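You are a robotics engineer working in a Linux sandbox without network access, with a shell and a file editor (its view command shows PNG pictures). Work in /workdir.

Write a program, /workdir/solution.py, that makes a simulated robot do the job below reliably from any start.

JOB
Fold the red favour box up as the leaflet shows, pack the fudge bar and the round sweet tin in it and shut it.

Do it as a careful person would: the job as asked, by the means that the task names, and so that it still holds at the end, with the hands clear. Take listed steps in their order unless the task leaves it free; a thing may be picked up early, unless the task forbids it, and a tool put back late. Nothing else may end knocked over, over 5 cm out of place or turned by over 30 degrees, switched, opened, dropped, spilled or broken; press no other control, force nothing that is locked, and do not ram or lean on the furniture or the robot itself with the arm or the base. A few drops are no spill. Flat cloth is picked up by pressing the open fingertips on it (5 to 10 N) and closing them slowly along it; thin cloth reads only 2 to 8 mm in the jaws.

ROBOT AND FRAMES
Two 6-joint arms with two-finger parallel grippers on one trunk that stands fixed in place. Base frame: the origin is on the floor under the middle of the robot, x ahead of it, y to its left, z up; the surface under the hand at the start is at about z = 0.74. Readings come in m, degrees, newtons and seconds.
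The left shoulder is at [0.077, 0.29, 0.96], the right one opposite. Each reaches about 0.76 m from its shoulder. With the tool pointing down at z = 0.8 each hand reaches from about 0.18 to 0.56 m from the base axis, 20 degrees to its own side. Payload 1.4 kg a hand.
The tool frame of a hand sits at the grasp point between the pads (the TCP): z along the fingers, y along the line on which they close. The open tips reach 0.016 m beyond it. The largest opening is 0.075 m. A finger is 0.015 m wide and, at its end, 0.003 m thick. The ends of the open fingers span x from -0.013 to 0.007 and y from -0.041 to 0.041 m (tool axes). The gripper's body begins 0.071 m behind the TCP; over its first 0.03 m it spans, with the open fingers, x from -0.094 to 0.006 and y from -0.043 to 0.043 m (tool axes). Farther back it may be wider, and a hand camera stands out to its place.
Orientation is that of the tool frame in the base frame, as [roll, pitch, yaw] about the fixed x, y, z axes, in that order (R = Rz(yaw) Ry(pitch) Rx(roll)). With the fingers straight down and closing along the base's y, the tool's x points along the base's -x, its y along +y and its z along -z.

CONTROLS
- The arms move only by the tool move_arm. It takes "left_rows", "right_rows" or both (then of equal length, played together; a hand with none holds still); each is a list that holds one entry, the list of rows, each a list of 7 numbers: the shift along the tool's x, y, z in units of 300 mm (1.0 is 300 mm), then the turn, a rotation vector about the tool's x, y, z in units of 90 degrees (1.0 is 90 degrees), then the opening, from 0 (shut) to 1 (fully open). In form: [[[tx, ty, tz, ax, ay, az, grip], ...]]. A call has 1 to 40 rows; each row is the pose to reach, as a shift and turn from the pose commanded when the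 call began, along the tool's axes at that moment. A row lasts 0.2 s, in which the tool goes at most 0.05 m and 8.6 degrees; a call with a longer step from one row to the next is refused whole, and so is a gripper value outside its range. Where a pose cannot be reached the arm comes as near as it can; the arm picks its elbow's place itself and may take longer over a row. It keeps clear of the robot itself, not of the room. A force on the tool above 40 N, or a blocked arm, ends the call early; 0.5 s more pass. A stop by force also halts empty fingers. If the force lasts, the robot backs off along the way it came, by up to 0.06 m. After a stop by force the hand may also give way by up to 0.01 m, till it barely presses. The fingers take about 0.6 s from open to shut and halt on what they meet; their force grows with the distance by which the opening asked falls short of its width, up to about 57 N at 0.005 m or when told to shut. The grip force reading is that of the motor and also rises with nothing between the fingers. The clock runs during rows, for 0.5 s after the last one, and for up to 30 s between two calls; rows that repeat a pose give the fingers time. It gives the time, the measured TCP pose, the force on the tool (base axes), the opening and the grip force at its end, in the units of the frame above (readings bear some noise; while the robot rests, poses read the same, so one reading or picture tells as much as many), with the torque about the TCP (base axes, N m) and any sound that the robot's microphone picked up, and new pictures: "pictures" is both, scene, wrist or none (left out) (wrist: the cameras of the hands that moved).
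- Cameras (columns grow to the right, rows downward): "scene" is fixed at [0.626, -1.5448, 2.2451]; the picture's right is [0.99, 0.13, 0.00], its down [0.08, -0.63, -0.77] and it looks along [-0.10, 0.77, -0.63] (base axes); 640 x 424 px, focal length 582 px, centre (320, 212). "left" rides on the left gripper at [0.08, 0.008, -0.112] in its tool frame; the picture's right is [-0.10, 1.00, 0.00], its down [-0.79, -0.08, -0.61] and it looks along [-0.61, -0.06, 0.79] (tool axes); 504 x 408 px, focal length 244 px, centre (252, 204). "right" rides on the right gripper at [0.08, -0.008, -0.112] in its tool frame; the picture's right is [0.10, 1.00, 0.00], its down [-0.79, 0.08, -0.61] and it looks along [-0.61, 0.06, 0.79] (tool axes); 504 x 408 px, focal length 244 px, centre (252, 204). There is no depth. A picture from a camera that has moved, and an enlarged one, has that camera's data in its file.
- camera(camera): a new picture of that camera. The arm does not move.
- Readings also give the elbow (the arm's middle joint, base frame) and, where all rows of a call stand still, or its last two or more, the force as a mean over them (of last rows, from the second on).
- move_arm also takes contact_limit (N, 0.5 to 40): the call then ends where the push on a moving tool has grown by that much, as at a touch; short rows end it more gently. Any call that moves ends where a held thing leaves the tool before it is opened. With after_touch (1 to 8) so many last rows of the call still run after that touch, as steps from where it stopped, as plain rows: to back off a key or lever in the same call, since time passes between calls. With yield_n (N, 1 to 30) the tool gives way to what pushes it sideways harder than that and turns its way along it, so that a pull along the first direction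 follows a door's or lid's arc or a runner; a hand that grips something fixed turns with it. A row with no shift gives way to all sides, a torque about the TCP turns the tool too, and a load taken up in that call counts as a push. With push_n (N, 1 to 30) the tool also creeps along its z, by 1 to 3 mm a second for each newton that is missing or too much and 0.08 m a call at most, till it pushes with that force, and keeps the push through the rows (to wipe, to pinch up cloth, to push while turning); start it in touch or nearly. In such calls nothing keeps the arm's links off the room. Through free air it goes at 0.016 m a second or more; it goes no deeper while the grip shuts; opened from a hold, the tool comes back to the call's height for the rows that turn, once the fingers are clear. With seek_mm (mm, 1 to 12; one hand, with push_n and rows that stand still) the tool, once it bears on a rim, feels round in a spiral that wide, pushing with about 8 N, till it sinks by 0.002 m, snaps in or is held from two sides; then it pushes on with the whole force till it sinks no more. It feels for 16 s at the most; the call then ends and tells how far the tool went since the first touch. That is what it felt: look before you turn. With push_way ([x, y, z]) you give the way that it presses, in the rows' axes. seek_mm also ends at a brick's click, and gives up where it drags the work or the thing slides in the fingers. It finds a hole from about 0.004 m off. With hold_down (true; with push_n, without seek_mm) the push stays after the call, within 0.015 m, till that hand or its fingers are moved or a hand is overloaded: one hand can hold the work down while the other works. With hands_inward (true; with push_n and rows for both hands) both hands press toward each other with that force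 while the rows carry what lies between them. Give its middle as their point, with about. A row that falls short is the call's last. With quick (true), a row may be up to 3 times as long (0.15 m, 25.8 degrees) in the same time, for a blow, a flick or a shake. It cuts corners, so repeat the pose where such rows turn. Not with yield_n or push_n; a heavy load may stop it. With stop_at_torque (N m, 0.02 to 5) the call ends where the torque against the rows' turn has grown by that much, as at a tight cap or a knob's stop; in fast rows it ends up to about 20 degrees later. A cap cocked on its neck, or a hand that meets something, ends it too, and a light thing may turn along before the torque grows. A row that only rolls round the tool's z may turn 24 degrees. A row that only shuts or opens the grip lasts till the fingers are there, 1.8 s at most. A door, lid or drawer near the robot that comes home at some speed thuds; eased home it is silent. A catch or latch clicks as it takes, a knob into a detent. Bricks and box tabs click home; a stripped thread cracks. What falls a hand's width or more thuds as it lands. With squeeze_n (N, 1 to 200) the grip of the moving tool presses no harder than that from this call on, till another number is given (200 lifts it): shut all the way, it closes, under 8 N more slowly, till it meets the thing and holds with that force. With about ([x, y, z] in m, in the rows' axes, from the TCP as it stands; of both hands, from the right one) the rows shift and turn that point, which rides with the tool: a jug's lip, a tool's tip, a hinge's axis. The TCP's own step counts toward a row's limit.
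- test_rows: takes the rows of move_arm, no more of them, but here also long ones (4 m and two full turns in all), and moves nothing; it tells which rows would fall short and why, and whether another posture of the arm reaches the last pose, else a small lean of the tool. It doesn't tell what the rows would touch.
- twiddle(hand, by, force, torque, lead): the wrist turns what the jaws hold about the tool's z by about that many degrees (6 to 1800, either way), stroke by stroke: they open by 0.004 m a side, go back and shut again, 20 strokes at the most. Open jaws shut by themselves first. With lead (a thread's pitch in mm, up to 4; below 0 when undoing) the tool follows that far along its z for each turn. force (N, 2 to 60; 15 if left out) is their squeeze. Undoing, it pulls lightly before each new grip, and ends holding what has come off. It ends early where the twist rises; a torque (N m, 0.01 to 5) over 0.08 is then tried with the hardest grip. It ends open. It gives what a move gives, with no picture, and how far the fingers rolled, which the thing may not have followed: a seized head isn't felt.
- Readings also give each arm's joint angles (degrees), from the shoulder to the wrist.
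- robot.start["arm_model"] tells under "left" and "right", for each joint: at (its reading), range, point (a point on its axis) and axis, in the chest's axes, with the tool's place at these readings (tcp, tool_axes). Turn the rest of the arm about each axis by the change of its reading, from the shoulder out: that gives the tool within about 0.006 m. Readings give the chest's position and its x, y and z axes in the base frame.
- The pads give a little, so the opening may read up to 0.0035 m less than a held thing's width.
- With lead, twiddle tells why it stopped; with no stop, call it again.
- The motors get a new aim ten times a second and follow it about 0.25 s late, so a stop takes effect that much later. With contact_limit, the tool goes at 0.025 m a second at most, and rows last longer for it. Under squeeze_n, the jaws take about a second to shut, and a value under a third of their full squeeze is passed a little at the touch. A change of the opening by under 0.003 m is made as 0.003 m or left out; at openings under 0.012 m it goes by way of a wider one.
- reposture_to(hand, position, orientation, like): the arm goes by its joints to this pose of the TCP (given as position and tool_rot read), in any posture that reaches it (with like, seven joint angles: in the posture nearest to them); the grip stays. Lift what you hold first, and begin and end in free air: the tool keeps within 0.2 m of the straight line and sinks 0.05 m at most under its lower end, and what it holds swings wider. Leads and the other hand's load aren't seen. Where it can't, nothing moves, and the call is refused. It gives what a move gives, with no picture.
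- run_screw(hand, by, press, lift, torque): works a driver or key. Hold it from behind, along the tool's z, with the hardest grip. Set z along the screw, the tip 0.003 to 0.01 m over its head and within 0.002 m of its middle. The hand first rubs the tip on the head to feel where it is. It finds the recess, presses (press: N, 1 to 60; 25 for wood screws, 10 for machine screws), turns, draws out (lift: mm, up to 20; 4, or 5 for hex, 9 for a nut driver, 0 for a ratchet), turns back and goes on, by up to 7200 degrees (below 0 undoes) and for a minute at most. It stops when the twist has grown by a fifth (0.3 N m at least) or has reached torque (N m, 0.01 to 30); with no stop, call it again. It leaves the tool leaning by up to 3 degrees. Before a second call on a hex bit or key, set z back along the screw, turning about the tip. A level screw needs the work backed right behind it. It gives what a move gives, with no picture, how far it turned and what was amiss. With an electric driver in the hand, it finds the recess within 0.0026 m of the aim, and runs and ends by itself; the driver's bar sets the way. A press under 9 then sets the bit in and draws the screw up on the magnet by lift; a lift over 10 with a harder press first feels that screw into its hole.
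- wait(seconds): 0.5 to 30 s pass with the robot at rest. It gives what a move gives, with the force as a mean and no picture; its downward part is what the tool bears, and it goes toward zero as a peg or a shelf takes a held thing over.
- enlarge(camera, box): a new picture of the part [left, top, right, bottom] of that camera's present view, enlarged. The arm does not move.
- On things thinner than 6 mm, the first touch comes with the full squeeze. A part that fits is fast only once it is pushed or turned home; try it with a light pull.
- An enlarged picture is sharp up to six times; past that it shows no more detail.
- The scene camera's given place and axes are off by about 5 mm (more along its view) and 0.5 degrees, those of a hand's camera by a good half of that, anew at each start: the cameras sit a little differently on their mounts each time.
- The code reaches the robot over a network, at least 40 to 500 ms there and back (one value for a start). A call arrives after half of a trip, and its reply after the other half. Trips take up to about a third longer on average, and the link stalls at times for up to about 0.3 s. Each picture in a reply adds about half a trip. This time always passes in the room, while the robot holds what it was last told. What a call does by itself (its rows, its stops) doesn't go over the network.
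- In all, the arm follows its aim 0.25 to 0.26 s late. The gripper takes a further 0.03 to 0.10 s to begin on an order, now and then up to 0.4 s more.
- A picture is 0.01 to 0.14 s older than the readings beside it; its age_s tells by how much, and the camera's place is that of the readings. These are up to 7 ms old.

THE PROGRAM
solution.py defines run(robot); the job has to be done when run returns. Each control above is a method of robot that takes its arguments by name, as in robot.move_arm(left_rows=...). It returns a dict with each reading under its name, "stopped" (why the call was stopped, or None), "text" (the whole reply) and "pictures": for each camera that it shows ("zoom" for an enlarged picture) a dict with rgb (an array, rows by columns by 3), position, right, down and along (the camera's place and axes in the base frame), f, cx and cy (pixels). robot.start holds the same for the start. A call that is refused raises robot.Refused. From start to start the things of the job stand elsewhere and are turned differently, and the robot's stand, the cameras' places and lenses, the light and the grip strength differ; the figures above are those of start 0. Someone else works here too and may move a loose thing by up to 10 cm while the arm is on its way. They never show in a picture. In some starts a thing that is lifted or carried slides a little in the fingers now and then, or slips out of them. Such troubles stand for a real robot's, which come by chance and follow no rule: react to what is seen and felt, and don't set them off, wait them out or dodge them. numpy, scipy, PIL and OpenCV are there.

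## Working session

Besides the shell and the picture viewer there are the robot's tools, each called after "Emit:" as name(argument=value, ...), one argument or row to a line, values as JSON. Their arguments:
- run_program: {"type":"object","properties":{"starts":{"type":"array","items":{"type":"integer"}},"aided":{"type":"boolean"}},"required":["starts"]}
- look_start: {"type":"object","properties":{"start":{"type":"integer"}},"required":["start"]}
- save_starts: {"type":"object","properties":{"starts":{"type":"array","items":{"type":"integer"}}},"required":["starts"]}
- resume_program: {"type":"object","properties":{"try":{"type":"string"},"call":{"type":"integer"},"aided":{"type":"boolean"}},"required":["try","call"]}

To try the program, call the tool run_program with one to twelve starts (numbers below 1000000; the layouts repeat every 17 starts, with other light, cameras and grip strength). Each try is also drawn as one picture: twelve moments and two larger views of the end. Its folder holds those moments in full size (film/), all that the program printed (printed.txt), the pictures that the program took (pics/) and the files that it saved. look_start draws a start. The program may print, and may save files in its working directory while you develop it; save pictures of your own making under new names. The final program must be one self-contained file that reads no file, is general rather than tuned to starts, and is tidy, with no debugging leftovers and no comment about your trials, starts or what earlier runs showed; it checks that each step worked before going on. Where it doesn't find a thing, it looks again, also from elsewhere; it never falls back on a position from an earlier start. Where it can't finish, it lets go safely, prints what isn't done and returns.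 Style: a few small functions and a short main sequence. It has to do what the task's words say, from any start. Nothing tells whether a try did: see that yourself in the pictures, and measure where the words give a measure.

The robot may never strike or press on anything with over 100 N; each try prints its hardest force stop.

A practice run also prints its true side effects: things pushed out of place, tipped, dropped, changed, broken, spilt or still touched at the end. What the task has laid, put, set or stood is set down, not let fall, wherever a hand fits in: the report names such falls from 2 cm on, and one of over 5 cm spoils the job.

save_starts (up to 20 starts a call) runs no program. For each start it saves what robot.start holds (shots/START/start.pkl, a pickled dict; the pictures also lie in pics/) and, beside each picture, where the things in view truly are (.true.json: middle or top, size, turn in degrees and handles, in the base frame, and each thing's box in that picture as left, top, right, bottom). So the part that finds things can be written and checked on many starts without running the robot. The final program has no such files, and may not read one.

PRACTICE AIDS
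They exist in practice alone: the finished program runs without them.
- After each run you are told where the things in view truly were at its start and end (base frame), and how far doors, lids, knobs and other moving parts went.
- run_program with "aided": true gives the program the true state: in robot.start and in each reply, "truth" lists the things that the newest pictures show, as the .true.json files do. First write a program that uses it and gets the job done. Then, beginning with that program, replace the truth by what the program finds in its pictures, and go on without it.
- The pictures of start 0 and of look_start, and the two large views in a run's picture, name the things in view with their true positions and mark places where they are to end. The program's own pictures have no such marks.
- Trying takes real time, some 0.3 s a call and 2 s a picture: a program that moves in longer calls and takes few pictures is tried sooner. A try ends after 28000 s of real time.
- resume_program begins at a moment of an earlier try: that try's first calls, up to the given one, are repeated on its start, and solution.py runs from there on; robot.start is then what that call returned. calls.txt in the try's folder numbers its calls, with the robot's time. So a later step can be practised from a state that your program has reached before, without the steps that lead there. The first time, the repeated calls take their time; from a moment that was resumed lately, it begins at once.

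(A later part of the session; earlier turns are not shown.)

```bash
cd /workdir/dev; cat src/b_vision.py src/c_motion.py
```

```text
# ---------------------------------------------------------------- seeing the box

Shot = namedtuple("Shot", "hand joints width rgb focal centre")
FLOOR, ANGLES, JITTER = slice(0, 6), slice(6, 22), slice(22, 28)
ERRORS = {"left": slice(28, 52), "right": slice(52, 76)}
ERROR_SPREAD = np.r_[0.01, 0.005, 0.004, 0.4, 0.7, 0.3, [0.4] * 3, [2.5] * 3,
                     0.001, 0.05, 0.1, 0.4, 0.6, 0.001, [0.003] * 3, [0.25] * 3]
JITTER_SPREAD = np.r_[[0.0006] * 3, [0.13] * 3]
FINGER_OUTLINE = np.array([(7, 19, -43.3), (6.5, 7.5, -14.9), (6.1, 2.4, 13.3), (4.7, 2.2, 16), (3.6, 0.2, 16),
                           (-11.1, -0.1, 7.8), (-45.3, 1.6, -33.1)]) / 1000


def dots_along(corners, spacing):
    """Evenly spaced points on a polyline, and its direction at each."""
    dots = [(a + (b - a) * (i + 0.5) / n, unit(b - a)) for a, b in zip(corners, corners[1:])
            for n in [max(1, round(norm(b - a) / spacing))] for i in range(n)]
    return np.array(dots).transpose(1, 0, 2)


def rim_of(name):
    """Points round a panel, the way out at each, and whether it is a cut edge rather than a crease."""
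    outline = PANELS[name].outline
    points, along = dots_along(np.r_[outline, outline[:1]], 0.008)
    out = np.cross(along, Z)
    joined = [other for other in PANELS if name == PANELS[other].parent or other == PANELS[name].parent]
    return points, out, ~np.any([covers(other, points + 0.001 * out) for other in joined], 0)


def covers(name, points):
    outline = PANELS[name].outline
    out = np.cross(np.roll(outline, -1, 0) - outline, Z)
    return (points @ out.T < (outline * out).sum(1)).all(1)


RIMS = {name: rim_of(name) for name in PANELS}
RIM_PANEL = np.concatenate([[name] * len(rim[0]) for name, rim in RIMS.items()])
RIM_CUT = np.concatenate([rim[2] for rim in RIMS.values()])


def redness(rgb):
    r, g, b = np.moveaxis(rgb.astype(np.float32), -1, 0)
    return (r - g - np.maximum(g - b, 0)) / (r + g + 20)


def project(shot, points):
    return points[..., :2] / np.maximum(points[..., 2:], 0.005) * shot.focal + shot.centre


def rays_at(shot, pixels):
    return np.concatenate([(pixels - shot.centre) / shot.focal, np.ones_like(pixels[..., :1])], -1)


def sample(image, pixels):
    """The image's values at a two-dimensional array of pixels; NaN outside it."""
    return cv2.remap(np.float32(image), np.float32(pixels), None, cv2.INTER_LINEAR, borderValue=(np.nan,) * 3)


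def depth_of_box(poses, rays):
    """How far along each ray the box lies, for panel poses in the camera's frame."""
    depth = np.full(len(rays), np.inf)
    for name, T in poses.items():
        far = T[:3, 3] @ T[:3, 2] / (rays @ T[:3, 2] + 1e-12)
        hit = (far > 0) & (far < depth) & covers(name, apply(inv(T), rays * far[:, None]))
        depth[hit] = far[hit]
    return depth


def edge_offsets(strength, steps):
    """Where each row of edge strengths peaks, and whether it has a clear peak."""
    strength = np.nan_to_num(strength).clip(0)
    peak = (strength * (1 - 0.5 * abs(steps) / abs(steps).max())).argmax(1)
    weight = strength**2 * (abs(np.arange(len(steps)) - peak[:, None]) <= 3)
    return weight @ steps / (weight.sum(1) + 1e-9), weight.max(1) > 6**2


class Tracker:
    """A Kalman filter for the box's pose, its crease angles and the errors of both arms and their cameras.

    It is fed with the edges of the box and of the fingers in the hand cameras' pictures.
    """

    def __init__(self, mounts):
        self.mounts = mounts
        self.state = np.zeros(76)
        self.state[2] = TABLE + CARD / 2
        spread = np.r_[0.02, 0.02, 0.0002, 0.05, 0.05, 4, [0.1] * 16, JITTER_SPREAD, ERROR_SPREAD, ERROR_SPREAD]
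        self.doubt = np.diag(spread**2)

    def box(self, state=None):
        x = self.state if state is None else state
        return pose(x[:3], x[5] * Z) @ pose(turn=(x[3], x[4], 0))

    def angle(self, crease):
        return self.state[ANGLES][CREASES.index(crease)]

    def tool(self, hand, joints):
        return true_tool(hand, joints, self.state[ERRORS[hand]])

    def reset(self, index, spread, value=None):
        """Forget what was known of these entries of the state."""
        index = np.arange(len(self.state))[index]
        self.doubt[index] = self.doubt[:, index] = 0
        self.doubt[index, index] = np.square(spread)
        if value is not None:
            self.state[index] = value

    def camera(self, shot, state):
        errors, jitter = state[ERRORS[shot.hand]], state[JITTER]
        tool = true_tool(shot.hand, shot.joints, errors) @ pose(jitter[:3], jitter[3:])
        return tool, self.mounts[shot.hand] @ pose(errors[18:21], errors[21:])

    def panels_seen(self, shot, state):
        tool, mount = self.camera(shot, state)
        return panel_poses(inv(tool @ mount) @ self.box(state), state[ANGLES]), mount

    def edges(self, shot, state):
        """Points on the rims of the visible faces and of the fingers, and their directions (camera frame)."""
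        poses, mount = self.panels_seen(shot, state)
        points, along = [], []
        for name, T in poses.items():
            face = -np.sign(T[:3, 3] @ T[:3, 2])
            points.append(apply(T, RIMS[name][0] + face * CARD / 2 * Z))
            along.append(face * RIMS[name][1] @ np.array([T[:3, 1], -T[:3, 0], T[:3, 2]]))
        dots, ways = dots_along(FINGER_OUTLINE, 0.005)
        for side in (1, -1):
            points.append(apply(inv(mount), (dots + shot.width / 2 * Y) * (1, side, 1)))
            along.append(side * ways * (1, side, 1) @ mount[:3, :3])
        return np.concatenate(points), np.concatenate(along), poses

    def match(self, shot, state, reach):
        """Look within `reach` pixels of each expected edge point for the real edge."""
        points, along, poses = self.edges(shot, state)
        pixels = project(shot, points)
        out = unit(project(shot, points + 0.001 * along) - pixels) @ np.array([[0, 1], [-1, 0]])
        n = len(RIM_PANEL)
        through = np.array([poses[name][:3, 2] for name in RIM_PANEL])
        through *= np.sign((through * points[:n]).sum(1, keepdims=True)) * CARD
        cut_width = ((project(shot, points[:n] + through) - pixels[:n]) * out[:n]).sum(1)
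        behind = depth_of_box(poses, rays_at(shot, pixels[:n] + (5 + cut_width.clip(0))[:, None] * out[:n]))
        hidden = np.minimum(depth_of_box(poses, rays_at(shot, pixels[:n] - out[:n])), behind) < points[:n, 2] - 0.008
        inside = (abs(pixels / shot.centre - 1) < 0.98).all(1) & (points[:, 2] > 0.04)
        due = inside & np.r_[~hidden & (np.isinf(behind) | RIM_CUT & (cut_width > 1.2)),
                             np.full(len(points) - n, shot.width > 0.07)]
        steps = np.arange(-reach - 6, reach + 6.1, 0.5)
        rgb = sample(shot.rgb, pixels[:, None] + steps[:, None] * out[:, None])
        red, level, chroma = redness(rgb), rgb[..., 0], rgb[..., 0] - rgb[..., 1]

        def at(values, shift):
            return values[:, 12 + shift:values.shape[1] - 12 + shift]

        leaves_card = (at(red, -4) > 0.2) & (at(level, 12) > 0.5 * at(level, -4))
        leaves_card[:n] &= np.where(np.isinf(behind)[:, None], at(red, 12)[:n] < 0.12, at(red, 12)[:n] > 0.2)
        leaves_finger = (at(red, -5) < 0.2) & (at(level, 4) > 1.6 * at(level, -4))
        strength = np.r_[((at(chroma, -1) - at(chroma, 1)) * leaves_card)[:n],
                         ((at(level, 1) - at(level, -1)) * leaves_finger)[n:]]
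        offset, clear = edge_offsets(strength, steps[12:-12])
        return due, due & clear, offset, out

    def slopes(self, shot, state):
        """How the edge points' pixels change with each entry of the state."""
        base = project(shot, self.edges(shot, state)[0])
        slopes = np.zeros((*base.shape, len(state)))
        for i in np.r_[:JITTER.stop, ERRORS[shot.hand]]:
            slopes[..., i] = (project(shot, self.edges(shot, state + 1e-5 * np.eye(len(state))[i])[0]) - base) / 1e-5
        return slopes

    def fit(self, shot, guess):
        """The state near `guess` that fits the picture, its covariance, and the edge points due and confirmed."""
        state, prior = guess, inv(self.doubt)
        for reach in (40, 25, 14, 8, 5, 3, 3):
            due, seen, offset, out = self.match(shot, state, reach)
            J = np.einsum("ni,nij->nj", out, self.slopes(shot, state))[seen]
            step = np.zeros(len(state))
            for _ in range(4):
                weight = 1 / ((reach / 4)**2 + 3 * (offset[seen] - J @ step)**2)
                doubt = inv(prior + J.T * weight @ J)
                step = doubt @ (J.T @ (weight * offset[seen]) + prior @ (guess - state))
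            state = state + step
        return state, doubt, due, seen & (abs(offset) < 1.5)


# ---------------------------------------------------------------- moving the arms

STIFFNESS = np.array([400, 400, 400, 22, 15, 15])
SLACK = np.array([0.05, 0.25, 0.2, 0.5, 0.55, 0.5])
BEAM = np.array([(-0.2, -0.49, 0.82), (0.15, 0.49, 0.93)])
NO_FORCE = np.zeros(3)


def hull_balls():
    """Balls that cover an arm: the link of each, its centre, its radius and how it moves with the jaws."""
    rods = [(1, (0, 0, 150), (0, 0, 264), 42, 0), (2, (-60, 0, 40), (-60, 0, 245), 38, 0),
            (3, (-45, 0, 10), (-60, 0, 74), 34, 0), (4, (0, 0, -10), (0, 0, 55), 33, 0),
            (6, (0, 0, -112), (60, 0, -112), 13, 0), (6, (85, -4, -120), (85, 4, -120), 26, 0)]
    rods += [(6, (x, -29, -86), (x, 29, -86), 15, 0) for x in (-8, -44, -80)]
    rods += [(6, (6 - r, side * r, z), (x + r, side * r, z), r, side) for side in (1, -1)
             for z, x, r in ((13, -7, 2), (0, -17, 3), (-15, -30, 4), (-32, -45, 7), (-55, -90, 11))]
    balls = [(link, *centre, radius, side) for link, a, b, radius, side in rods
             for centre in np.linspace(a, b, 2 + int(norm(np.subtract(a, b)) / max(1.4 * radius, 16)))]
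    balls = np.array(balls)
    return balls[:, 0].astype(int), balls[:, 1:4] / 1000, balls[:, 4] / 1000, balls[:, 5]


BALL_LINK, BALL_CENTRE, BALL_RADIUS, BALL_SIDE = hull_balls()


def hull(hand, joints, width):
    links = link_poses(hand, joints)[BALL_LINK]
    return np.einsum("nij,nj->ni", links[:, :3, :3], BALL_CENTRE + np.outer(BALL_SIDE * width / 2, Y)) + links[:, :3, 3]


def gap_to_panel(name, T, balls):
    points, outline = apply(inv(T), balls), PANELS[name].outline
    out = unit(np.cross(np.roll(outline, -1, 0) - outline, Z))
    beside = (points @ out.T - (outline * out).sum(1)).max(1).clip(0)
    return (np.hypot(beside, points[:, 2]) - BALL_RADIUS).min() - CARD / 2


class Arm:
    """One arm. It takes true tool poses and allows for its errors, its joints' friction and their softness."""

    def __init__(self, rig, hand):
        self.rig, self.hand = rig, hand
        self.jaws = self.width
        self.restart(self.reading())

    def restart(self, command):
        self.command, self.aim = command, joints_for(self.hand, command)
        self.slack, self.preload = np.zeros(6), np.zeros(6)

    def reading(self):
        readings = self.rig.readings
        turn = Rotation.from_euler("xyz", readings[self.hand + "_tool_rot"], degrees=True)
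        return pose(readings[self.hand + "_position"], turn.as_rotvec(degrees=True))

    @property
    def width(self):
        return self.rig.readings[self.hand + "_gripper_width"]

    @property
    def joints(self):
        return joints_for(self.hand, self.reading())

    @property
    def tool(self):
        return self.rig.tracker.tool(self.hand, self.joints)

    @property
    def goal(self):
        return self.rig.tracker.tool(self.hand, self.aim)

    def solve(self, T):
        """The motor angles at which the tool is truly at T."""
        joints = joints_for(self.hand, T)
        for _ in range(4):
            offset = inv(self.rig.tracker.tool(self.hand, joints)) @ link_poses(self.hand, joints)[-1]
            joints = joints_for(self.hand, T @ offset)
        return joints

    def move(self, poses, force=NO_FORCE, jaws=None, point=(0, 0, TIP), pace=0.02, **options):
        """Go through the poses in straight lines, leaning on `point` of the tool with `force`.

        Force, jaws and point are given once or for each pose.
        """
        n = len(poses)
        rows, before = [], self.goal
        for T, push, width, at in zip(poses, np.broadcast_to(force, (n, 3)),
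                                      np.broadcast_to(self.jaws if jaws is None else jaws, n), np.broadcast_to(point, (n, 3))):
            preload = np.degrees(joint_torques(link_poses(self.hand, self.solve(T)), apply(T, at), push) / STIFFNESS)
            way = max(norm((T - before)[:3, 3]), 0.004 * norm(turn_of(inv(before) @ T)))
            for share in np.linspace(0, 1, 2 + int(way / pace))[1:]:
                rows.append((self.solve(blend(before, T, share)), self.preload + share * (preload - self.preload),
                             self.jaws + share * (width - self.jaws)))
            before, self.preload, self.jaws = T, preload, width
        self.follow(rows, **options)

    def trim(self):
        """Make up for what the joints fell short of their aim."""
        miss = self.aim - self.joints
        self.preload = self.preload + miss
        self.slack = np.clip(self.slack + 2 * miss, -SLACK, SLACK)
        self.follow([(self.aim, self.preload, self.jaws)])

    def follow(self, rows, **options):
        """Run rows of joint angles, joint preload and jaw width."""
        steps = [(self.command, 0)]
        for joints, preload, width in rows:
            self.slack, self.aim = np.clip(self.slack + 4 * (joints - self.aim), -SLACK, SLACK), joints
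            A, B = steps[-1][0], link_poses(self.hand, np.clip(joints + self.slack + preload, LOWEST, HIGHEST))[-1]
            parts = 1 + int(max(norm((B - A)[:3, 3]) / 0.048, norm(turn_of(inv(A) @ B)) / 8.3))
            steps += [(blend(A, B, (i + 1) / parts), width) for i in range(parts)]
        for first in range(1, len(steps), 40):
            batch = steps[first:first + 40]
            rows = [np.r_[D[:3, 3] / 0.3, turn_of(D) / 90, np.clip(width / JAWS, 0, 1)].tolist()
                    for T, width in batch for D in [inv(self.command) @ T]]
            reply = self.rig.call("move_arm", **{self.hand + "_rows": [rows]}, **options)
            self.command = batch[-1][0]
            if reply["stopped"] or "approached as far" in reply["text"]:
                self.restart(self.reading())
                raise Failed(f"the {self.hand} hand was stopped on its way")

    def shift(self, by, **options):
        self.move([pose(by) @ self.goal], **options)

    def gap(self, joints, width, panels, others):
        """The least distance from this arm to the box, the other arm, the table and the robot's beam."""
        balls = hull(self.hand, joints_for(self.hand, self.rig.tracker.tool(self.hand, joints)), width)
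        return min(min(gap_to_panel(name, T, balls) for name, T in panels.items()),
                   (norm(balls[:, None] - others, axis=2) - BALL_RADIUS[:, None] - BALL_RADIUS).min() - 0.005,
                   (norm(balls - balls.clip(*BEAM), axis=1) - BALL_RADIUS).min(),
                   (balls[:, 2] - BALL_RADIUS).min() - TABLE - 0.025)

    def route(self, end, width):
        """A short way through free air to these joint angles, as a list of joint angles."""
        other = self.rig.other(self)
        scene = width, self.rig.panels(), hull(other.hand, other.joints, other.width)
        rng = np.random.default_rng(0)

        def line(a, b):
            sweep = norm(hull(self.hand, a, 0) - hull(self.hand, a + 0.01 * (b - a), 0), axis=1).max() * 100
            return list(np.linspace(a, b, 2 + int(max(sweep / 0.025, abs(b - a).max() / 8)))[1:])

        def near(joints):
            shift = rng.normal((0, 0, 0.08), 0.06)
            return np.clip(joints_for(self.hand, pose(shift) @ link_poses(self.hand, joints)[-1]), LOWEST, HIGHEST)

        ends = [(joints, self.gap(joints, *scene) - 0.002) for joints in (self.aim, end)]
        ways = [[]] + [[near(self.aim + rng.random(6) * (end - self.aim))] for _ in range(100)]
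        ways += [[near(self.aim), near(end)] for _ in range(100)]
        ways = [sum((line(a, b) for a, b in zip([self.aim, *way], [*way, end])), []) for way in ways]
        for way in sorted(ways, key=len):
            if all(self.gap(joints, *scene) > min(0.02, *(gap + 0.001 * abs(joints - at).max() for at, gap in ends))
                   for joints in way[2::5] + way):
                return way
        raise Failed(f"there is no free way for the {self.hand} hand")

    def travel(self, T, jaws=JAWS):
        """Go to T through free air."""
        end = self.solve(T)
        if (end < LOWEST).any() or (end > HIGHEST).any():
            raise Failed(f"the {self.hand} hand cannot reach its place")
        way = self.route(end, max(jaws, self.jaws))
        self.jaws, self.preload = jaws, np.zeros(6)
        self.follow([(joints, self.preload, jaws) for joints in way])

    def synchronise(self):
        """Tell the robot the present pose outright, so that rows count from a known command."""
        T = self.reading()
        self.rig.call("reposture_to", hand=self.hand, position=T[:3, 3].tolist(),
                      orientation=list(self.rig.readings[self.hand + "_tool_rot"]))
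        self.restart(T)

    def shoot(self):
        picture = self.rig.call("camera", camera=self.hand)["pictures"][self.hand]
        return Shot(self.hand, self.joints, self.width, picture["rgb"], picture["f"], centre_of(picture))


def centre_of(picture):
    return np.array([picture["cx"], picture["cy"]]) - 0.5


def camera_of(picture):
    axes = Rotation.from_matrix(np.stack([picture["right"], picture["down"], picture["along"]], 1))
    return pose(picture["position"], axes.as_rotvec(degrees=True))


class Rig:
    """The robot with its two arms and what it knows of the box."""

    def __init__(self, robot):
        self.robot, self.readings = robot, dict(robot.start)
        self.left, self.right = self.arms = Arm(self, "left"), Arm(self, "right")
        self.tracker = Tracker({arm.hand: inv(arm.reading()) @ camera_of(robot.start["pictures"][arm.hand])
                                for arm in self.arms})

    def call(self, control, **arguments):
        reply = getattr(self.robot, control)(**arguments)
        self.readings.update(reply)
        return reply

    def other(self, arm):
        return self.right if arm is self.left else self.left

    def panels(self):
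        return panel_poses(self.tracker.box(), self.tracker.state[ANGLES])

    @property
    def box(self):
        return self.tracker.box()

    def hinge(self, crease):
        """The crease's frame: x along it, y over the unfolded panel, z the way that it folds."""
        return self.panels()[PANELS[crease].parent] @ PANELS[crease].hinge
```

```bash
cd /workdir/dev; cat harness.py exp.py go.py; cat ../last.sh
```

```text
# ================= dev harness
import builtins,pickle,base64,zlib,traceback,time
from PIL import Image
np.set_printoptions(precision=1,suppress=True,linewidth=200)
_log=open('log.txt','w');DEV=dict(n=0,T={},k=0,shots=[])
def print(*a): builtins.print(*a,file=_log,flush=True)
def LOCAL(rig): return type(rig.robot).__name__=='Sim'
def abbr(n): return ''.join(w[0] for w in n.split())
_call=Rig.call
def _logged(rig,control,**kw):
    r=_call(rig,control,**kw);DEV['n']+=1;DEV['rig']=rig
    for x in r.get('truth',[]): DEV['T'][x['name'].replace('red favour box ','')]=dict(x,n=DEV['n'])
    for l in r.get('text','').split('\n'):
        if l and not l.startswith(('clock','left_','right_','chest')) and not any(k in l for k in('joints allow','as was asked','its own','taken','stops so far')): print('  NOTE',DEV['n'],l[:200])
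    if r.get('stopped') and LOCAL(rig): print('  STOP',r['stopped'])
    return r
Rig.call=_logged
def tbox():
    b=DEV['T']['red favour box'];return pose(b['centre'],b['yaw']*Z)
def tang(c): return DEV['T'].get(c,{}).get('now',0)
def tstr(every=False):
    if 'red favour box' not in DEV['T']: return ''
    b=DEV['T']['red favour box'];old=DEV.setdefault('old',{});o=f"[{b['centre'][0]*1000:.0f} {b['centre'][1]*1000:.0f} {b['centre'][2]*1000-741.4:.0f} {b['yaw']:.0f} {b.get('tilt')}]"
    for c in CREASES:
        if abs(tang(c)-(0 if every else old.get(c,0)))>1.4: o+=f" {abbr(c)}:{tang(c):.0f}";old[c]=tang(c)
    return o
def show(arm,tag='',pt=(0,0,TIP)):
    rig=arm.rig;B=inv(rig.box);t=''
    if LOCAL(rig): t=' '.join(f"{a}/{abbr(b) if b!='table' else 'T'}={f:.0f}" for (a,b),f in rig.robot.touch.items() if f>.3);rig.robot.touch.clear()
    I=lambda v:' '.join(str(int(round(x))) for x in v)
    print(DEV['n'],tag,arm.hand[0],'tip',I(apply(B@arm.tool,pt)*1000),'err',I((apply(B@arm.tool,pt)-apply(B@arm.goal,pt))*1000),'F',I(B[:3,:3]@rig.readings[arm.hand+'_ft_force']),f"w{arm.width*1000:.1f}/{rig.readings[arm.hand+'_grip_force']:.0f}",tstr(),t)
def save(im,name=None):
    DEV['k']+=1;Image.fromarray(im).save(f"{name or 'z'}{DEV['k']}.png")
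def zoom(rig,at=(0,0,.05),half=.16,eye=(.5,-.3,.35)):
    P=apply(rig.box,at)
    if LOCAL(rig): return save(rig.robot.view(apply(rig.box,np.add(at,eye)),P,150*norm(eye)/half))
    p=DEV['scene'];d=P-p['position'];z=d@p['along'];u=p['cx']+p['f']*(d@p['right'])/z;v=p['cy']+p['f']*(d@p['down'])/z;w=p['f']*half/z
    save(rig.call('enlarge',camera='scene',box=[int(max(0,u-w*1.3)),int(max(0,v-w)),int(min(640,u+w*1.3)),int(min(424,v+w))])['pictures']['zoom']['rgb'])
def overlay(t,shot,x,due,ok):
    im=shot.rgb.copy()
    for q,o in zip(project(shot,t.edges(shot,x)[0])[due],ok[due]): cv2.circle(im,tuple(q.round().astype(int).tolist()),1,(0,255,0) if o else (0,0,255),-1)
    return im
_shoot=Arm.shoot
def _kept(arm):
    s=_shoot(arm);t=arm.rig.tracker
    pickle.dump(dict(shot=tuple(s._replace(rgb=cv2.imencode('.png',s.rgb)[1])),state=t.state,doubt=t.doubt,mounts=t.mounts,T=DEV['T'],n=DEV['n']),open(f"shot{DEV['n']:03d}.pkl",'wb'));return s
Arm.shoot=_kept
def mark(rig,name):
    st=dict(dev={k:v for k,v in DEV.items() if k!='rig'},tracker=rig.tracker.__dict__,arms=[{k:v for k,v in a.__dict__.items() if k!='rig'} for a in rig.arms],
            rig={k:v for k,v in rig.__dict__.items() if k not in('robot','readings','left','right','arms','tracker')},readings={k:v for k,v in rig.readings.items() if k not in('pictures','truth','arm_model')})
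    pickle.dump(st,open(f'mark_{name}.pkl','wb'));print('MARK',name,DEV['n'],f"t={rig.readings['clock']:.0f}",tstr(True))
    if LOCAL(rig): pickle.dump(rig.robot,open(f'sim_{name}.pkl','wb'))
def restore(robot,st):
    rig=Rig.__new__(Rig);rig.__dict__.update(st['rig']);rig.robot=robot;rig.readings=st['readings'];rig.tracker=Tracker.__new__(Tracker);rig.tracker.__dict__.update(st['tracker']);DEV.update(st['dev']);DEV['k']=0
    rig.left,rig.right=rig.arms=Arm.__new__(Arm),Arm.__new__(Arm)
    for a,d in zip(rig.arms,st['arms']): a.__dict__.update(d);a.rig=rig
    return rig
def run(robot):
    if RESUME: rig=restore(robot,pickle.loads(zlib.decompress(base64.b64decode(RESUME))))
    else:
        rig=Rig(robot);DEV['scene']={k:v for k,v in robot.start['pictures']['scene'].items() if k!='rgb'}
        for x in robot.start.get('truth',[]): DEV['T'][x['name'].replace('red favour box ','')]=x
    try:
        for name in TODO: globals()['st_'+name](rig);mark(rig,name)
    except Exception: print(traceback.format_exc(-3)[-600:]);show(rig.left);show(rig.right);zoom(rig)
def see(arm,keep=False):
    t=arm.rig.tracker;shot=arm.shoot();t.reset(JITTER,JITTER_SPREAD,0)
    t.state,t.doubt,due,ok=t.fit(shot,t.state);save(overlay(t,shot,t.state,due,ok),'z' if keep else 'o')
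    print(DEV['n'],'see',arm.hand[0],ok.sum(),due.sum(),(t.state[:2]*1000),t.state[5].round(1),*[f"{abbr(c)}:{t.angle(c):.0f}" for c in CREASES if abs(t.angle(c))>1.4],'true',tstr(True))
def moved(rig,mm=5,deg=2,**ang):
    t=rig.tracker;t.reset([0,1,5],[mm/1000,mm/1000,deg])
    for i,c in enumerate(CREASES):
        if abbr(c) in ang: t.reset([6+i],8,tang(c) if ang[abbr(c)] is None else ang[abbr(c)])
def down(arm,place,yaw=0,tilt=(0,0)):
    out=unit((place-FOOT[arm.hand])*(1,1,0));side=np.cross(Z,out)
    return hand_at(place,-Z+out*np.tan(np.radians(tilt[0]))+side*np.tan(np.radians(tilt[1])),-out*cos(yaw)-side*sin(yaw))
def park(arm): arm.travel(down(arm,np.array([.3,.33 if arm.hand=='left' else -.25,1.0])))
def st_cal(rig):
    t=rig.tracker;t.state[:2]=tbox()[:2,3];t.state[5]=turn_of(tbox())[2]
    for a in rig.arms: a.synchronise()
    park(rig.left)
    for a,views in((rig.right,[((.36,.04,.9),0,(35,0)),((.3,.05,.87),55,(25,10)),((.4,.05,.87),-55,(25,-10))]),(rig.left,[((.38,.2,.92),0,(25,0)),((.36,.15,.87),70,(0,25)),((.38,.28,.87),-70,(0,-25))])):
        for p,yaw,tilt in views: a.travel(down(a,np.array(p),yaw,tilt));see(a)
        if a is rig.right: park(a)
def sync(rig):
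    t=rig.tracker;off=DEV.setdefault('off',t.state[:2]-tbox()[:2,3]);t.state[:2]=tbox()[:2,3]+off;t.state[5]=turn_of(tbox())[2];t.state[ANGLES]=[tang(c) for c in CREASES]
def look(arm,keep=False):
    rig=arm.rig;t=rig.tracker;shot=arm.shoot();sync(rig)
    if keep: save(shot.rgb)
def pinch(a,c,x,lean,cs,cycles):
    rig=a.rig;pt=lambda w:(.004,cs*w/2,TIP)
    def P(roll,w): return rig.hinge(c)@pose((x,-.005,CARD/2),roll*X)@hand_at((0,0,0),(-cs*sin(lean),0,-cos(lean)),cs*X,pt(w))
    a.travel(pose(.05*Z)@P(-1.6,JAWS));look(a)
    for k in range(cycles):
        a.move([pose(.006*Z)@P(-1.6,JAWS)],pace=.035);a.trim()
        a.move([P(-1.6,JAWS)]*2,force=[0*Z,-22*Z],point=pt(.06))
        w=apply(inv(PANELS[c].hinge),PANELS[c].outline)[:,1].max()+.004
        a.move([P(-1.6,w)],force=-22*Z,point=pt(.06),jaws=w-.02,squeeze_n=14);w=a.width;show(a,'squeezed',pt(w))
        a.move([P(r,w) for r in(5,25,47)],force=-20*Z,point=pt(w));show(a,'rolled',pt(a.width))
        a.move([P(47,JAWS)]*2,force=[-8*Z,0*Z],point=pt(JAWS),jaws=JAWS,squeeze_n=200)
    a.move([pose(.05*Z)@P(20,JAWS)],pace=.035);show(a,'pinched');sync(rig)
def bend(a,c,angles,start,**kw):
    H=a.rig.hinge(c);G=inv(H@pose(turn=start*X))@a.goal
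    a.move([H@pose(turn=k*X)@G for k in angles],**kw)
def tip(rig,p,u,cam): return rig.box@hand_at(np.array(p)/1000,-np.array(u,float),cam)
def hold(b,T,n=22): b.travel(pose(.04*Z)@T,jaws=0);b.move([T,T],force=[0*Z,-n*Z]);show(b,'hold')
def off(b,by=.05*Z): b.move([b.tool,pose(by)@b.tool])
def carry(a,x,y,yaw):
    rig=a.rig;sync(rig);G=pose((x,y,TABLE+CARD/2),yaw*Z);a.move([G@inv(rig.box)@a.goal],force=-2*Z,pace=.015);show(a,'carried');sync(rig)
def st_front(rig):
    a=rig.left;sync(rig);c='front wall'
    pinch(a,c,-.06,15,1,2)
    G=lambda k,r=.028:rig.hinge(c)@pose(turn=(k-90)*X)@hand_at((-.06,0,r),(-sin(15),0,-cos(15)),X)
    out=rig.hinge(c)[:3,1];a.move([pose(.028*out+.04*Z)@G(75,.014),pose(.028*out)@G(75,.014)])
    a.move([pose(.03*out)@G(75,.014),G(75,.032),G(75,.032)],jaws=[.045,0,0],pace=.008);show(a,'closed');a.move([G(88,.032)]);a.move([G(88,.032)],jaws=.014);a.move([G(88)]);a.move([G(88)],jaws=0);show(a,'gripped');sync(rig)
    a.move([G(k) for k in(115,143)],force=-12*Z);rig.call('wait',seconds=3);show(a,'over');a.move([G(110),G(88)]);sync(rig)
    x,y=rig.box[:2,3];carry(a,np.clip(x,.32,.39),y-max(0,.32-x)/2-.02,-55)
    a.move([G(80),pose(.09*Z)@G(80)],jaws=JAWS);look(a);show(a,'free')
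def st_lift(rig):
    a,b=rig.left,rig.right
    pinch(a,'left lid wing',.08,10,-1,1)
    T=lambda p,u:tip(rig,p,u,(-.25,-1,0))
    a.travel(T((-170,211,45),(-1,.25,1)),jaws=0);look(a,1)
    hold(b,tip(rig,(30,-10,1.4),(.5,-.2,.85),(1,-.3,0)))
    a.move([T((-165,211,6),(-1,.25,1))]);a.trim();show(a,'hover')
    arc=lambda x,r,k:(x,66.5+r*cos(k),r*sin(k))
    for way in([((-160,211,2),(-1,.25,1)),((-146,211,2.5),(-1,.25,1))],[((-135,211,10),(-1,.25,.9)),((-115,209,30),(-1,.3,.7))],[(arc(-88,138,27),(-.85,.4,.4))],[(arc(-80,110,50),(-.8,.5,.35))],[(arc(-70,85,72),(-.65,.6,.42))],[(arc(-50,75,88),(-.55,.65,.5)),(arc(-40,70,102),(-.5,.6,.6))]):
        a.move([T(*w) for w in way],pace=.012);show(a,'lift');LOCAL(rig) and zoom(rig,(0,.1,.08),.22,(-.3,.35,.25))
    a.move([T(arc(-40,70,70),(-.5,.7,.5)),T(arc(-20,85,38),(-.4,.8,.45))]);show(a,'back');sync(rig);zoom(rig,(0,.1,.08),.22,(-.3,.35,.25))
def st_over(rig):
    a,b=rig.left,rig.right;arc=lambda x,r,k:(x,66.5+r*cos(k),r*sin(k))
    off(b);hold(b,tip(rig,(160,-10,1.4),(.6,-.1,.8),-Y),25)
    T=lambda p,e:tip(rig,p,(-.35,cos(e),sin(e)),(-1,-.2,0))
    a.move([T(arc(60,80,38),30)]);look(a,1)
    for k in([55,80],[100,120],[132,141]):
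        a.move([T(arc(65,np.interp(j,[55,140],[72,57]),j-3),j*.75-15) for j in k],force=[rig.box[:3,:3]@(0,-sin(j),cos(j))*(j-50)/15 for j in k],pace=.012);show(a,k[-1])
    rig.call('wait',seconds=3);zoom(rig,(0,.05,.08),.22,(.3,.35,.25))
    a.move([T(arc(65,65,j),j*.75-15) for j in(110,85,60)]);show(a,'free');off(b);sync(rig)
"""go.py real|local START stage,stage [from=mark[@rundir]] [k=v sim options]"""
import sys,os,glob,zlib,base64,pickle,re,time
os.environ['OPENBLAS_NUM_THREADS']='1'
sys.path.insert(0,'/workdir/dev')
mode,start,todo=sys.argv[1],int(sys.argv[2]),sys.argv[3].split(',');opt=dict(a.split('=',1) for a in sys.argv[4:])
frm=opt.pop('from',None);cols=int(opt.pop('cols',4));exp=opt.pop('exp','exp.py');quiet=opt.pop('q',0);wd=opt.pop('wd',f'/tmp/loc{start}');res=''
if frm:
    if mode=='local': f=f'{wd}/mark_{frm}.pkl'
    else: f=sorted(glob.glob(f"/workdir/runs/{frm.split('@')[1] if '@' in frm else ''}*_start{start}/mark_{frm.split('@')[0]}.pkl"))[-1]
    res=base64.b64encode(zlib.compress(open(f,'rb').read())).decode()
    if mode=='real': print('resume try',f.split('/')[-2],'call',pickle.load(open(f,'rb'))['dev']['n'])
src=''.join(open(f).read() for f in sorted(glob.glob('/workdir/dev/src/*.py')))+open('/workdir/dev/harness.py').read()+open('/workdir/dev/'+exp).read()+f'\nTODO={todo!r}\nRESUME={res!r}\n'+opt.pop('set','')+'\n'
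if mode=='real': open('/workdir/solution.py','w').write(src);sys.exit()
import sim,util
os.makedirs(wd,exist_ok=True);os.chdir(wd)
for f in glob.glob('*.png'): os.remove(f)
open('prog.py','w').write(src);t0=time.time()
robot=pickle.load(open(f'sim_{frm}.pkl','rb')) if frm else sim.Sim(start,**{k:eval(v) for k,v in opt.items()})
G={};exec(compile(src,wd+'/prog.py','exec'),G);G['run'](robot)
if not quiet:
    print(open('log.txt').read(),f'real {time.time()-t0:.0f}s')
    f=sorted(glob.glob('z*.png'),key=lambda s:int(re.findall(r'\d+',s)[0]))
    if f: util.montage(f,cols,'/workdir/pics/z.png')cat: ../last.sh: No such file or directory
```

```bash
cd /workdir/dev; cat sim.py base.py
```

```text
"""Local MuJoCo stand-in for the robot API (dev only)."""
import mujoco,pickle,json,sys,copy
from scipy.spatial import ConvexHull
from PIL import Image
exec(open('/workdir/dev/src/a_geom.py').read())
import util
KP=np.array([400,400,400,22,15,15.]);KD=np.array([25,25,18,1.2,.7,.3]);DEAD=np.array([.05,.25,.2,.5,.55,.5])
def S(v): return ' '.join(f'{x:.6g}' for x in np.ravel(v))
def quat(T): return S(np.roll(Rotation.from_matrix(T[:3,:3]).as_quat(),1))
def prism(o,t=CARD/2): return np.r_[o+t*Z,o-t*Z]
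def boxv(c,h): return np.array([np.add(c,np.multiply(h,(a,b,d))) for a in(-1,1) for b in(-1,1) for d in(-1,1)])
def cyl(a,b,r,n=10):
    a,b=np.array(a,float),np.array(b,float);u=unit(np.cross(b-a,[.3,.5,.8]));v=unit(np.cross(b-a,u))
    return np.array([p+r*(u*cos(t)+v*sin(t)) for p in(a,b) for t in np.arange(n)*360/n])
SECT=[(16,-5,4.7,0,2.2),(13,-7.5,6.1,0,2.5),(-71,-75,7,1.5,17.5),(-10,-24,5.5,2,5.4),(-43,-62,6,2.5,19),(-71,-62,6,3,20),(-43,-62,5,3,18),(-52,-94,5,3,20),(-71,-94,5,3,20)]
def fing(i,j,sd): return np.array([(x,sd*y,z) for z,x0,x1,y0,y1 in SECT[i:j+1] for x in(x0,x1) for y in(y0,y1)])/1000
RED=(200,55,45);DARK=(60,58,56)
class Refused(Exception): pass
class Sim:
    Refused=Refused
    def __init__(s,n,box=None,K=1.3,yld=32,mu=.7,mucard=.4,rho=.45,seed=None,err=1):
        rng=s.rng=np.random.default_rng(n if seed is None else seed);st=util.start(n%17);tr=util.truth(n%17);s.yld=np.radians(yld)
        b=tr['red favour box'];box=box or (*b['centre'][:2],b['yaw'])
        s.vis=[];A=[];s.sc=st['pictures']['scene']
        def mesh(body,v,col,name=None,cls='hand',draw=True):
            k=len(A);A.append(f'<mesh name="m{k}" vertex="{S(v)}"/>')
            if draw: s.vis.append((body,v,col))
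            return f'<geom name="{name or body}#{k}" type="mesh" mesh="m{k}" class="{cls}"/>'
        def bx(body,c,h,col,cls,name=None,draw=True):
            A.append('')
            if draw: s.vis.append((body,boxv(c,h),col))
            return f'<geom name="{name or body}#{len(A)-1}" type="box" pos="{S(c)}" size="{S(h)}" class="{cls}"/>'
        def cap(body,a,b,r,col,name):
            A.append('');s.vis.append((body,cyl(a,b,r),col));return f'<geom name="{name}#{len(A)-1}" type="capsule" fromto="{S([a,b])}" size="{r}" class="hand"/>'
        def panel(nm):
            p=PANELS[nm];o=p.outline;g=''
            if nm=='floor':
                s.vis.append((nm,prism(o),RED));g=bx(nm,(0,0,0),(.099,.0665,.0014),RED,'card',draw=False)
                for sd in(1,-1):
                    g+=bx(nm,(sd*.106,0,0),(.0022,.0665,.0014),RED,'card',draw=False)
                    for y,h in((0,.02),(.058,.0085),(-.058,.0085)): g+=bx(nm,(sd*.1014,y,0),(.0024,h,.0014),RED,'card',draw=False)
                head=f'<body name="floor" pos="{box[0]} {box[1]} {TABLE+CARD/2}" quat="{quat(pose(turn=box[2]*Z))}"><freejoint name="floor"/>'
            else:
                if len(o)==4:
                    s.vis.append((nm,prism(o),RED));h=np.ptp(o,axis=0)/2+CARD/2*Z
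                    if 'inner' in nm:h[1]=.0615
                    g=bx(nm,(o.max(0)+o.min(0))/2,h,RED,'card',draw=False)
                else: g=mesh(nm,prism(o),RED,cls='card')
                if 'inner' in nm:
                    for y in(.0348,-.0348): g+=bx(nm,(np.sign(o[0,0])*.245,y,0),(.0015,.0135,.0012),(220,200,190),'card')
                l=apply(inv(p.hinge),o);k=K*np.ptp(l[abs(l[:,1])<1e-4,0])
                head=f'<body name="{nm}"><joint name="{nm}" pos="{S(p.hinge[:3,3])}" axis="{S(p.hinge[:3,0])}" stiffness="{k}" damping="{k*.03}" frictionloss="{k*.085}" solimpfriction=".999 .9999 .001" solreffriction=".004 1" armature="4e-5" range="-100 171"/>'
            return head+g+''.join(panel(c) for c in PANELS if PANELS[c].parent==nm)+'</body>'
        s.off={};s.shift={};s.mount={};s.tmount={};arms='';act=''
        for h in FOOT:
            s.off[h]=np.r_[rng.normal(0,.15,3),rng.normal(0,1.8,3)]*err;s.shift[h]=np.r_[np.radians(s.off[h][3])*.24,0,0]+rng.normal(0,.002,3)*err
            T=pose(st[h+'_position'],Rotation.from_euler('xyz',st[h+'_tool_rot'],degrees=True).as_rotvec(degrees=True));p=st['pictures'][h]
            s.mount[h]=inv(T)@pose(p['position'],Rotation.from_matrix(np.stack([p['right'],p['down'],p['along']],1)).as_rotvec(degrees=True))
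            s.tmount[h]=s.mount[h]@pose(rng.normal(0,.0025,3)*err,rng.normal(0,.2,3)*err)
            a='';H=h[0].upper()
            for i,(sh,ax) in enumerate(LINKS):
                nm=f'{h}{i}';a+=f'<body name="{nm}" gravcomp="1" pos="{S(FOOT[h]+s.shift[h] if i==0 else sh)}"><inertial pos="{S(CENTRES[i])}" mass="{max(.2,MASSES[i])}" diaginertia=".002 .002 .002"/><joint name="{nm}" axis="{S(ax)}" damping="{KD[i]}" armature=".01" frictionloss="{np.radians(DEAD[i])*KP[i]*rng.uniform(.8,1.25)}" solimpfriction=".999 .9999 .001" solreffriction=".004 1"/>'
                act+=f'<position name="{nm}" joint="{nm}" kp="{KP[i]}"/>'
                if i==1:a+=cap(nm,(0,0,.05),(0,0,.264),.035,(225,225,225),H+'upper')
                if i==2:a+=cap(nm,(-.06,0,.04),(-.06,0,.245),.032,(225,225,225),H+'fore')
                if i==3:a+=cap(nm,(-.045,0,.01),(-.06,0,.074),.03,DARK,H+'wrist')
                if i==4:a+=cap(nm,(0,0,-.01),(0,0,.06),.03,DARK,H+'motor')
            a+=f'<body name="{h}" gravcomp="1" pos="{S(-WRIST)}">'+bx(h,(-.044,0,-.086),(.05,.043,.015),DARK,'hand',H+'rails')+bx(h,(.04,0,-.116),(.045,.012,.005),DARK,'hand',H+'bracket',False)
            a+=mesh(h,apply(s.mount[h],boxv((0,0,-.012),(.021,.021,.012)))*(1,1,1)-s.mount[h][1,3]*Y,DARK,H+'camera')
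            for sd in(1,-1):
                nm=f'{h}f{sd}';a+=f'<body name="{nm}" gravcomp="1"><inertial pos="0 0 -.05" mass=".07" diaginertia="1e-4 1e-4 1e-4"/><joint name="{nm}" type="slide" axis="0 {sd} 0" range="0 .0375" damping="40" armature="1"/>'+''.join(mesh(nm,fing(i,j,sd),DARK,H+f'f{sd:+d}'[:2]+t) for i,j,t in((0,2,''),(3,5,'mid'),(6,8,'top')))+'</body>'
            arms+=a+'</body>'*7;act+=f'<position name="{h}g" joint="{h}f1" kp="45600" forcerange="-114 114"/>'
        f,t=tr['fudge bar'],tr['round sweet tin'];mid=(np.array(f['centre'])+t['centre'])/2;d=np.subtract(f['centre'],t['centre'])
        items=f'<body name="board" pos="{S(mid[:2])} .7445" euler="0 0 {np.degrees(np.arctan2(d[1],d[0]))}"><freejoint/>'+bx('board',(0,0,0),(.11,.07,.0045),(225,190,130),'item')+'</body>'
        items+=f'<body name="fudge" pos="{S(f["centre"][:2])} .7585" euler="0 0 {f["yaw"]}"><freejoint name="fudge"/>'+bx('fudge',(0,0,0),(.045,.022,.0095),(205,220,235),'item')+'</body>'
        items+=f'<body name="tin" pos="{S(t["centre"][:2])} .759"><freejoint name="tin"/>'+mesh('tin',cyl((0,0,-.01),(0,0,.01),.027,20),(30,30,70),cls='item')+'</body>'
        blank=panel('floor');xml=f'''<mujoco><option timestep=".002" integrator="implicitfast" cone="elliptic" impratio="30" tolerance="1e-7"/>
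<default><geom solref=".005 1" solimp=".98 .999 .0005"/><default class="card"><geom density="{rho/CARD}" friction="{mucard}"/></default><default class="item"><geom density="800" friction=".5"/></default><default class="hand"><geom density="1" friction="{mu}" contype="2" conaffinity="1"/></default></default>
<asset>{''.join(A)}</asset><worldbody><geom name="table#" type="plane" pos="0 0 {TABLE}" size="2 2 1" friction=".4"/>{bx('world',(-.03,0,.88),(.16,.47,.04),(30,30,30),'item','beam')}{blank}{arms}{items}</worldbody>
<equality><joint joint1="leftf1" joint2="leftf-1" solref=".004 1" solimp=".99 .999 .001"/><joint joint1="rightf1" joint2="rightf-1" solref=".004 1" solimp=".99 .999 .001"/></equality><actuator>{act}</actuator></mujoco>'''
        m=s.m=mujoco.MjModel.from_xml_string(xml);d=s.d=mujoco.MjData(m)
        s.ci=np.array([m.joint(c).qposadr[0] for c in CREASES]);s.qi={h:np.array([m.joint(f'{h}{i}').qposadr[0] for i in range(6)]) for h in FOOT};s.ai={h:m.actuator(h+'0').id for h in FOOT}
        s.cmd={};s.q={};s.g={h:JAWS for h in FOOT};s.gnow=dict(s.g);s.touch={};s.hook=None
        for h in FOOT:
            s.cmd[h]=pose(st[h+'_position'],Rotation.from_euler('xyz',st[h+'_tool_rot'],degrees=True).as_rotvec(degrees=True));s.q[h]=joints_for(h,s.cmd[h])
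            d.qpos[s.qi[h]]=d.ctrl[s.ai[h]:s.ai[h]+6]=np.radians(s.q[h]+s.off[h])
            for sd in(1,-1): d.joint(f'{h}f{sd}').qpos=JAWS/2
        s.faces=[]
        for body,v,col in s.vis:
            Hh=ConvexHull(v);E=np.unique(Hh.equations.round(5),axis=0)
            for e in E:
                P=v[abs(v@e[:3]+e[3])<3e-5]
                if len(P)<3: continue
                u=unit(P[0]-P.mean(0));P=P[np.argsort(np.arctan2((P-P.mean(0))@np.cross(e[:3],u),(P-P.mean(0))@u))];c=col
                if col==RED and abs(e[2])<.5:
                    mid=P.mean(0)*(1,1,0)+e[:3]*.001
                    if not any(((mid-o.outline)*np.cross(np.roll(o.outline,-1,0)-o.outline,Z)).sum(1).max()<0 for o in PANELS.values()): c=(105,75,55)
                if body=='tin' and e[2]>.5:c=(235,235,235)
                s.faces.append((m.body(body).id,P,e[:3],np.array(c)))
        s.step(.1);s.start=s.reply();s.start['pictures']={c:s.picture(c) for c in('scene','left','right')}
    def step(s,dt,to={}):
        m,d=s.m,s.d;n=max(1,round(dt/.01));q0={h:s.q[h].copy() for h in FOOT}
        for k in range(n):
            for h in FOOT:
                if h in to: s.q[h]=q0[h]+(to[h]-q0[h])*(k+1)/n
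                a=s.ai[h];d.ctrl[a:a+6]+=(np.radians(s.q[h]+s.off[h])-d.ctrl[a:a+6])*.09
                s.gnow[h]+=np.clip(s.g[h]-s.gnow[h],-.00125,.00125);d.ctrl[a+6]=s.gnow[h]/2-(.003 if s.gnow[h]==0 else 0)
            mujoco.mj_step(m,d,5)
            m.qpos_spring[s.ci]=np.clip(m.qpos_spring[s.ci],.67*(d.qpos[s.ci]-s.yld),d.qpos[s.ci]+1.1*s.yld)
            if k%10==9:
                for key,f in s.contacts().items(): s.touch[key]=max(s.touch.get(key,0),norm(f))
        if s.hook: s.hook(s)
    def contacts(s):
        m,d=s.m,s.d;o={};f=np.zeros(6)
        for i in np.nonzero((m.geom_contype[d.contact.geom]==2).any(1))[0]:
            c=d.contact[i];mujoco.mj_contactForce(m,d,i,f);a,b=[m.geom(g).name.split('#')[0] for g in c.geom];sg=1
            if m.geom_contype[c.geom[0]]!=2:a,b,sg=b,a,-1
            o[a,b]=o.get((a,b),0)+sg*f[:3]@c.frame.reshape(3,3)
        return o
    def body(s,n):
        b=s.d.body(n);T=pose(b.xpos);T[:3,:3]=b.xmat.reshape(3,3);return T
    def links(s,h): return link_poses(h,np.degrees(s.d.qpos[s.qi[h]])-s.off[h])
    def wrench(s,h):
        L=s.links(h);ax=np.array([T[:3,:3]@a for T,(_,a) in zip(L,LINKS)])
        return np.linalg.lstsq(np.c_[np.cross(ax,L[6,:3,3]-L[:6,:3,3]),ax],s.d.qfrc_constraint[s.qi[h]-1],rcond=.03)[0]
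    def reply(s,stopped=None,text=''):
        r=dict(stopped=stopped,text=text,clock=s.d.time)
        for h in FOOT:
            T=s.links(h)[-1];w=s.wrench(h)
            r.update({h+'_position':T[:3,3].round(4).tolist(),h+'_tool_rot':Rotation.from_matrix(T[:3,:3]).as_euler('xyz',degrees=True).round(1).tolist(),h+'_ft_force':w[:3].tolist(),h+'_torque':w[3:].tolist(),
                      h+'_gripper_width':round(2*float(s.d.joint(h+'f1').qpos[0]),4),h+'_grip_force':round(abs(s.d.actuator_force[s.ai[h]+6])/2,1)})
        r['truth']=[dict(name='red favour box '+c,now=float(np.degrees(s.d.qpos[i]))) for c,i in zip(CREASES,s.ci)]
        for b,n in(('floor','red favour box'),('fudge','fudge bar'),('tin','round sweet tin')):
            B=s.body(b);r['truth'].append(dict(name=n,centre=B[:3,3].tolist(),yaw=np.degrees(np.arctan2(B[1,0],B[0,0])),tilt=round(np.degrees(np.arccos(min(1,B[2,2]))))))
        return r
    def move_arm(s,left_rows=None,right_rows=None,squeeze_n=None,pictures=None):
        R={h:np.array(r[0]) for h,r in(('left',left_rows),('right',right_rows)) if r};C=dict(s.cmd);stopped=None;text=''
        for h,r in R.items():
            P=[np.eye(4)]+[pose(x[:3]*.3,x[3:6]*90) for x in r]
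            if len(r)>40 or any(norm((a-b)[:3,3])>.05 or norm(turn_of(inv(a)@b))>8.6 for a,b in zip(P,P[1:])): raise Refused('step')
            if squeeze_n: s.m.actuator_forcerange[s.ai[h]+6,0]=-2*min(57,squeeze_n)
        s.step(.1)
        for k in range(len(r)):
            to={}
            for h,r in R.items():
                T=C[h]@pose(r[k,:3]*.3,r[k,3:6]*90);to[h]=np.clip(joints_for(h,T),LOWEST-1,HIGHEST+1);s.cmd[h]=link_poses(h,to[h])[-1];s.g[h]=r[k,6]*JAWS
                if abs(s.cmd[h]-T).max()>.003: text='approached as far as the arm can'
            s.step(.2,to)
            for h in R:
                if norm(s.wrench(h)[:3])>40: stopped=f'force {s.wrench(h)[:3].round()}';s.cmd[h]=s.links(h)[-1];s.q[h]=joints_for(h,s.cmd[h])
            if stopped or text: break
        s.step(.5);return s.reply(stopped,text)
    def reposture_to(s,hand,position,orientation):
        s.cmd[hand]=pose(position,Rotation.from_euler('xyz',orientation,degrees=True).as_rotvec(degrees=True));q=joints_for(hand,s.cmd[hand])
        s.step(.1+abs(q-s.q[hand]).max()/60,{hand:q});s.step(.4);return s.reply()
    def wait(s,seconds): s.step(seconds);return s.reply()
    def camera(s,camera): s.step(.1);return dict(s.reply(),pictures={camera:s.picture(camera)})
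    def enlarge(s,camera,box): return dict(s.reply(),pictures={'zoom':s.picture(camera,box)})
    def picture(s,c,box=None):
        if c=='scene':
            p=s.sc;C=pose(p['position']);C[:3,:3]=np.stack([p['right'],p['down'],p['along']],1);Ct=C;f,W,H=p['f'],640,424
        else: C=s.links(c)[-1]@s.mount[c];Ct=s.body(c)@s.tmount[c];f,W,H=243.6,504,408
        cx,cy=W/2,H/2
        if box: k=W/(box[2]-box[0]);f*=k;cx=(cx-box[0])*k;cy=(cy-box[1])*k;H=round((box[3]-box[1])*k)
        return dict(rgb=s.render(Ct,f,cx,cy,W,H),position=C[:3,3],right=C[:3,0],down=C[:3,1],along=C[:3,2],f=f,cx=cx,cy=cy)
    def render(s,C,f,cx,cy,W,H,ss=2):
        f,cx,cy,W,H=f*ss,cx*ss,cy*ss,W*ss,H*ss;I=inv(C);u=((np.arange(W)+.5-cx)/f).astype(np.float32);v=((np.arange(H)+.5-cy)/f).astype(np.float32)
        im=np.empty((H,W,3),np.uint8);im[:]=(170,182,184);zb=np.zeros((H,W),np.float32);TT={};sun=I[:3,:3]@unit(np.array([-.3,-.4,1]))
        for b,P,n,col in s.faces:
            if b not in TT: TT[b]=I@s.body(b)
            T=TT[b];n=T[:3,:3]@n;P=P@T[:3,:3].T+T[:3,3];dd=n@P[0]
            if dd>-1e-6 or P[:,2].max()<.02: continue
            if P[:,2].min()<.02:
                Q=[]
                for a,c in zip(P,np.roll(P,-1,0)):
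                    if a[2]>=.02:Q.append(a)
                    if (a[2]<.02)!=(c[2]<.02):Q.append(a+(c-a)*(.02-a[2])/(c[2]-a[2]))
                P=np.array(Q)
            U=P[:,:2]/P[:,2:]*f+(cx-.5,cy-.5);lo=np.maximum(U.min(0),0).astype(int);hi=np.minimum(U.max(0)+2,(W,H)).astype(int)
            if (hi<=lo).any(): continue
            M=np.zeros((hi-lo)[::-1],np.uint8);cv2.fillConvexPoly(M,((U-lo)*16).round().astype(np.int32),1,shift=4)
            n32=(n/dd).astype(np.float32);w=np.minimum(n32[0]*u[None,lo[0]:hi[0]]+n32[1]*v[lo[1]:hi[1],None]+n32[2],np.float32(1/P[:,2].min()));z=zb[lo[1]:hi[1],lo[0]:hi[0]];M=(M>0)&(w>z);z[M]=w[M]
            im[lo[1]:hi[1],lo[0]:hi[0]][M]=col*(.7+.3*(n@sun))
        return cv2.resize(im,(W//ss,H//ss),interpolation=cv2.INTER_AREA)
    def view(s,eye,at,f=700,W=400,H=300):
        z=unit(np.subtract(at,eye));x=unit(np.cross(z,Z));C=pose(eye);C[:3,:3]=np.stack([x,np.cross(z,x),z],1);return s.render(C,f,W/2,H/2,W,H)
    def set_angles(s,a):
        for k,v in a.items():
            for c,i in zip(CREASES,s.ci):
                if k in c: s.d.qpos[i]=np.radians(v);s.m.qpos_spring[i]=np.radians(max(0,v-4))
        s.step(.3)
import os;os.environ['OPENBLAS_NUM_THREADS']='1'
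import glob,util,pickle,sys
for _f in sorted(glob.glob('/workdir/dev/src/*.py')): exec(compile(open(_f).read(),_f,'exec'))
np.set_printoptions(precision=1,suppress=True,linewidth=200)
LAY=[(*b['centre'][:2],b['yaw']) for s in range(17) for b in [util.truth(s)['red favour box']]]
def boxpose(x,y,yaw): return pose((x,y,TABLE+CARD/2),yaw*Z)
def margin(hand,T,w=0):
    q=joints_for(hand,T);b=hull(hand,q,w)
    return min((q-LOWEST).min(),(HIGHEST-q).min()),(norm(b-b.clip(*BEAM),axis=1)-BALL_RADIUS).min()
```

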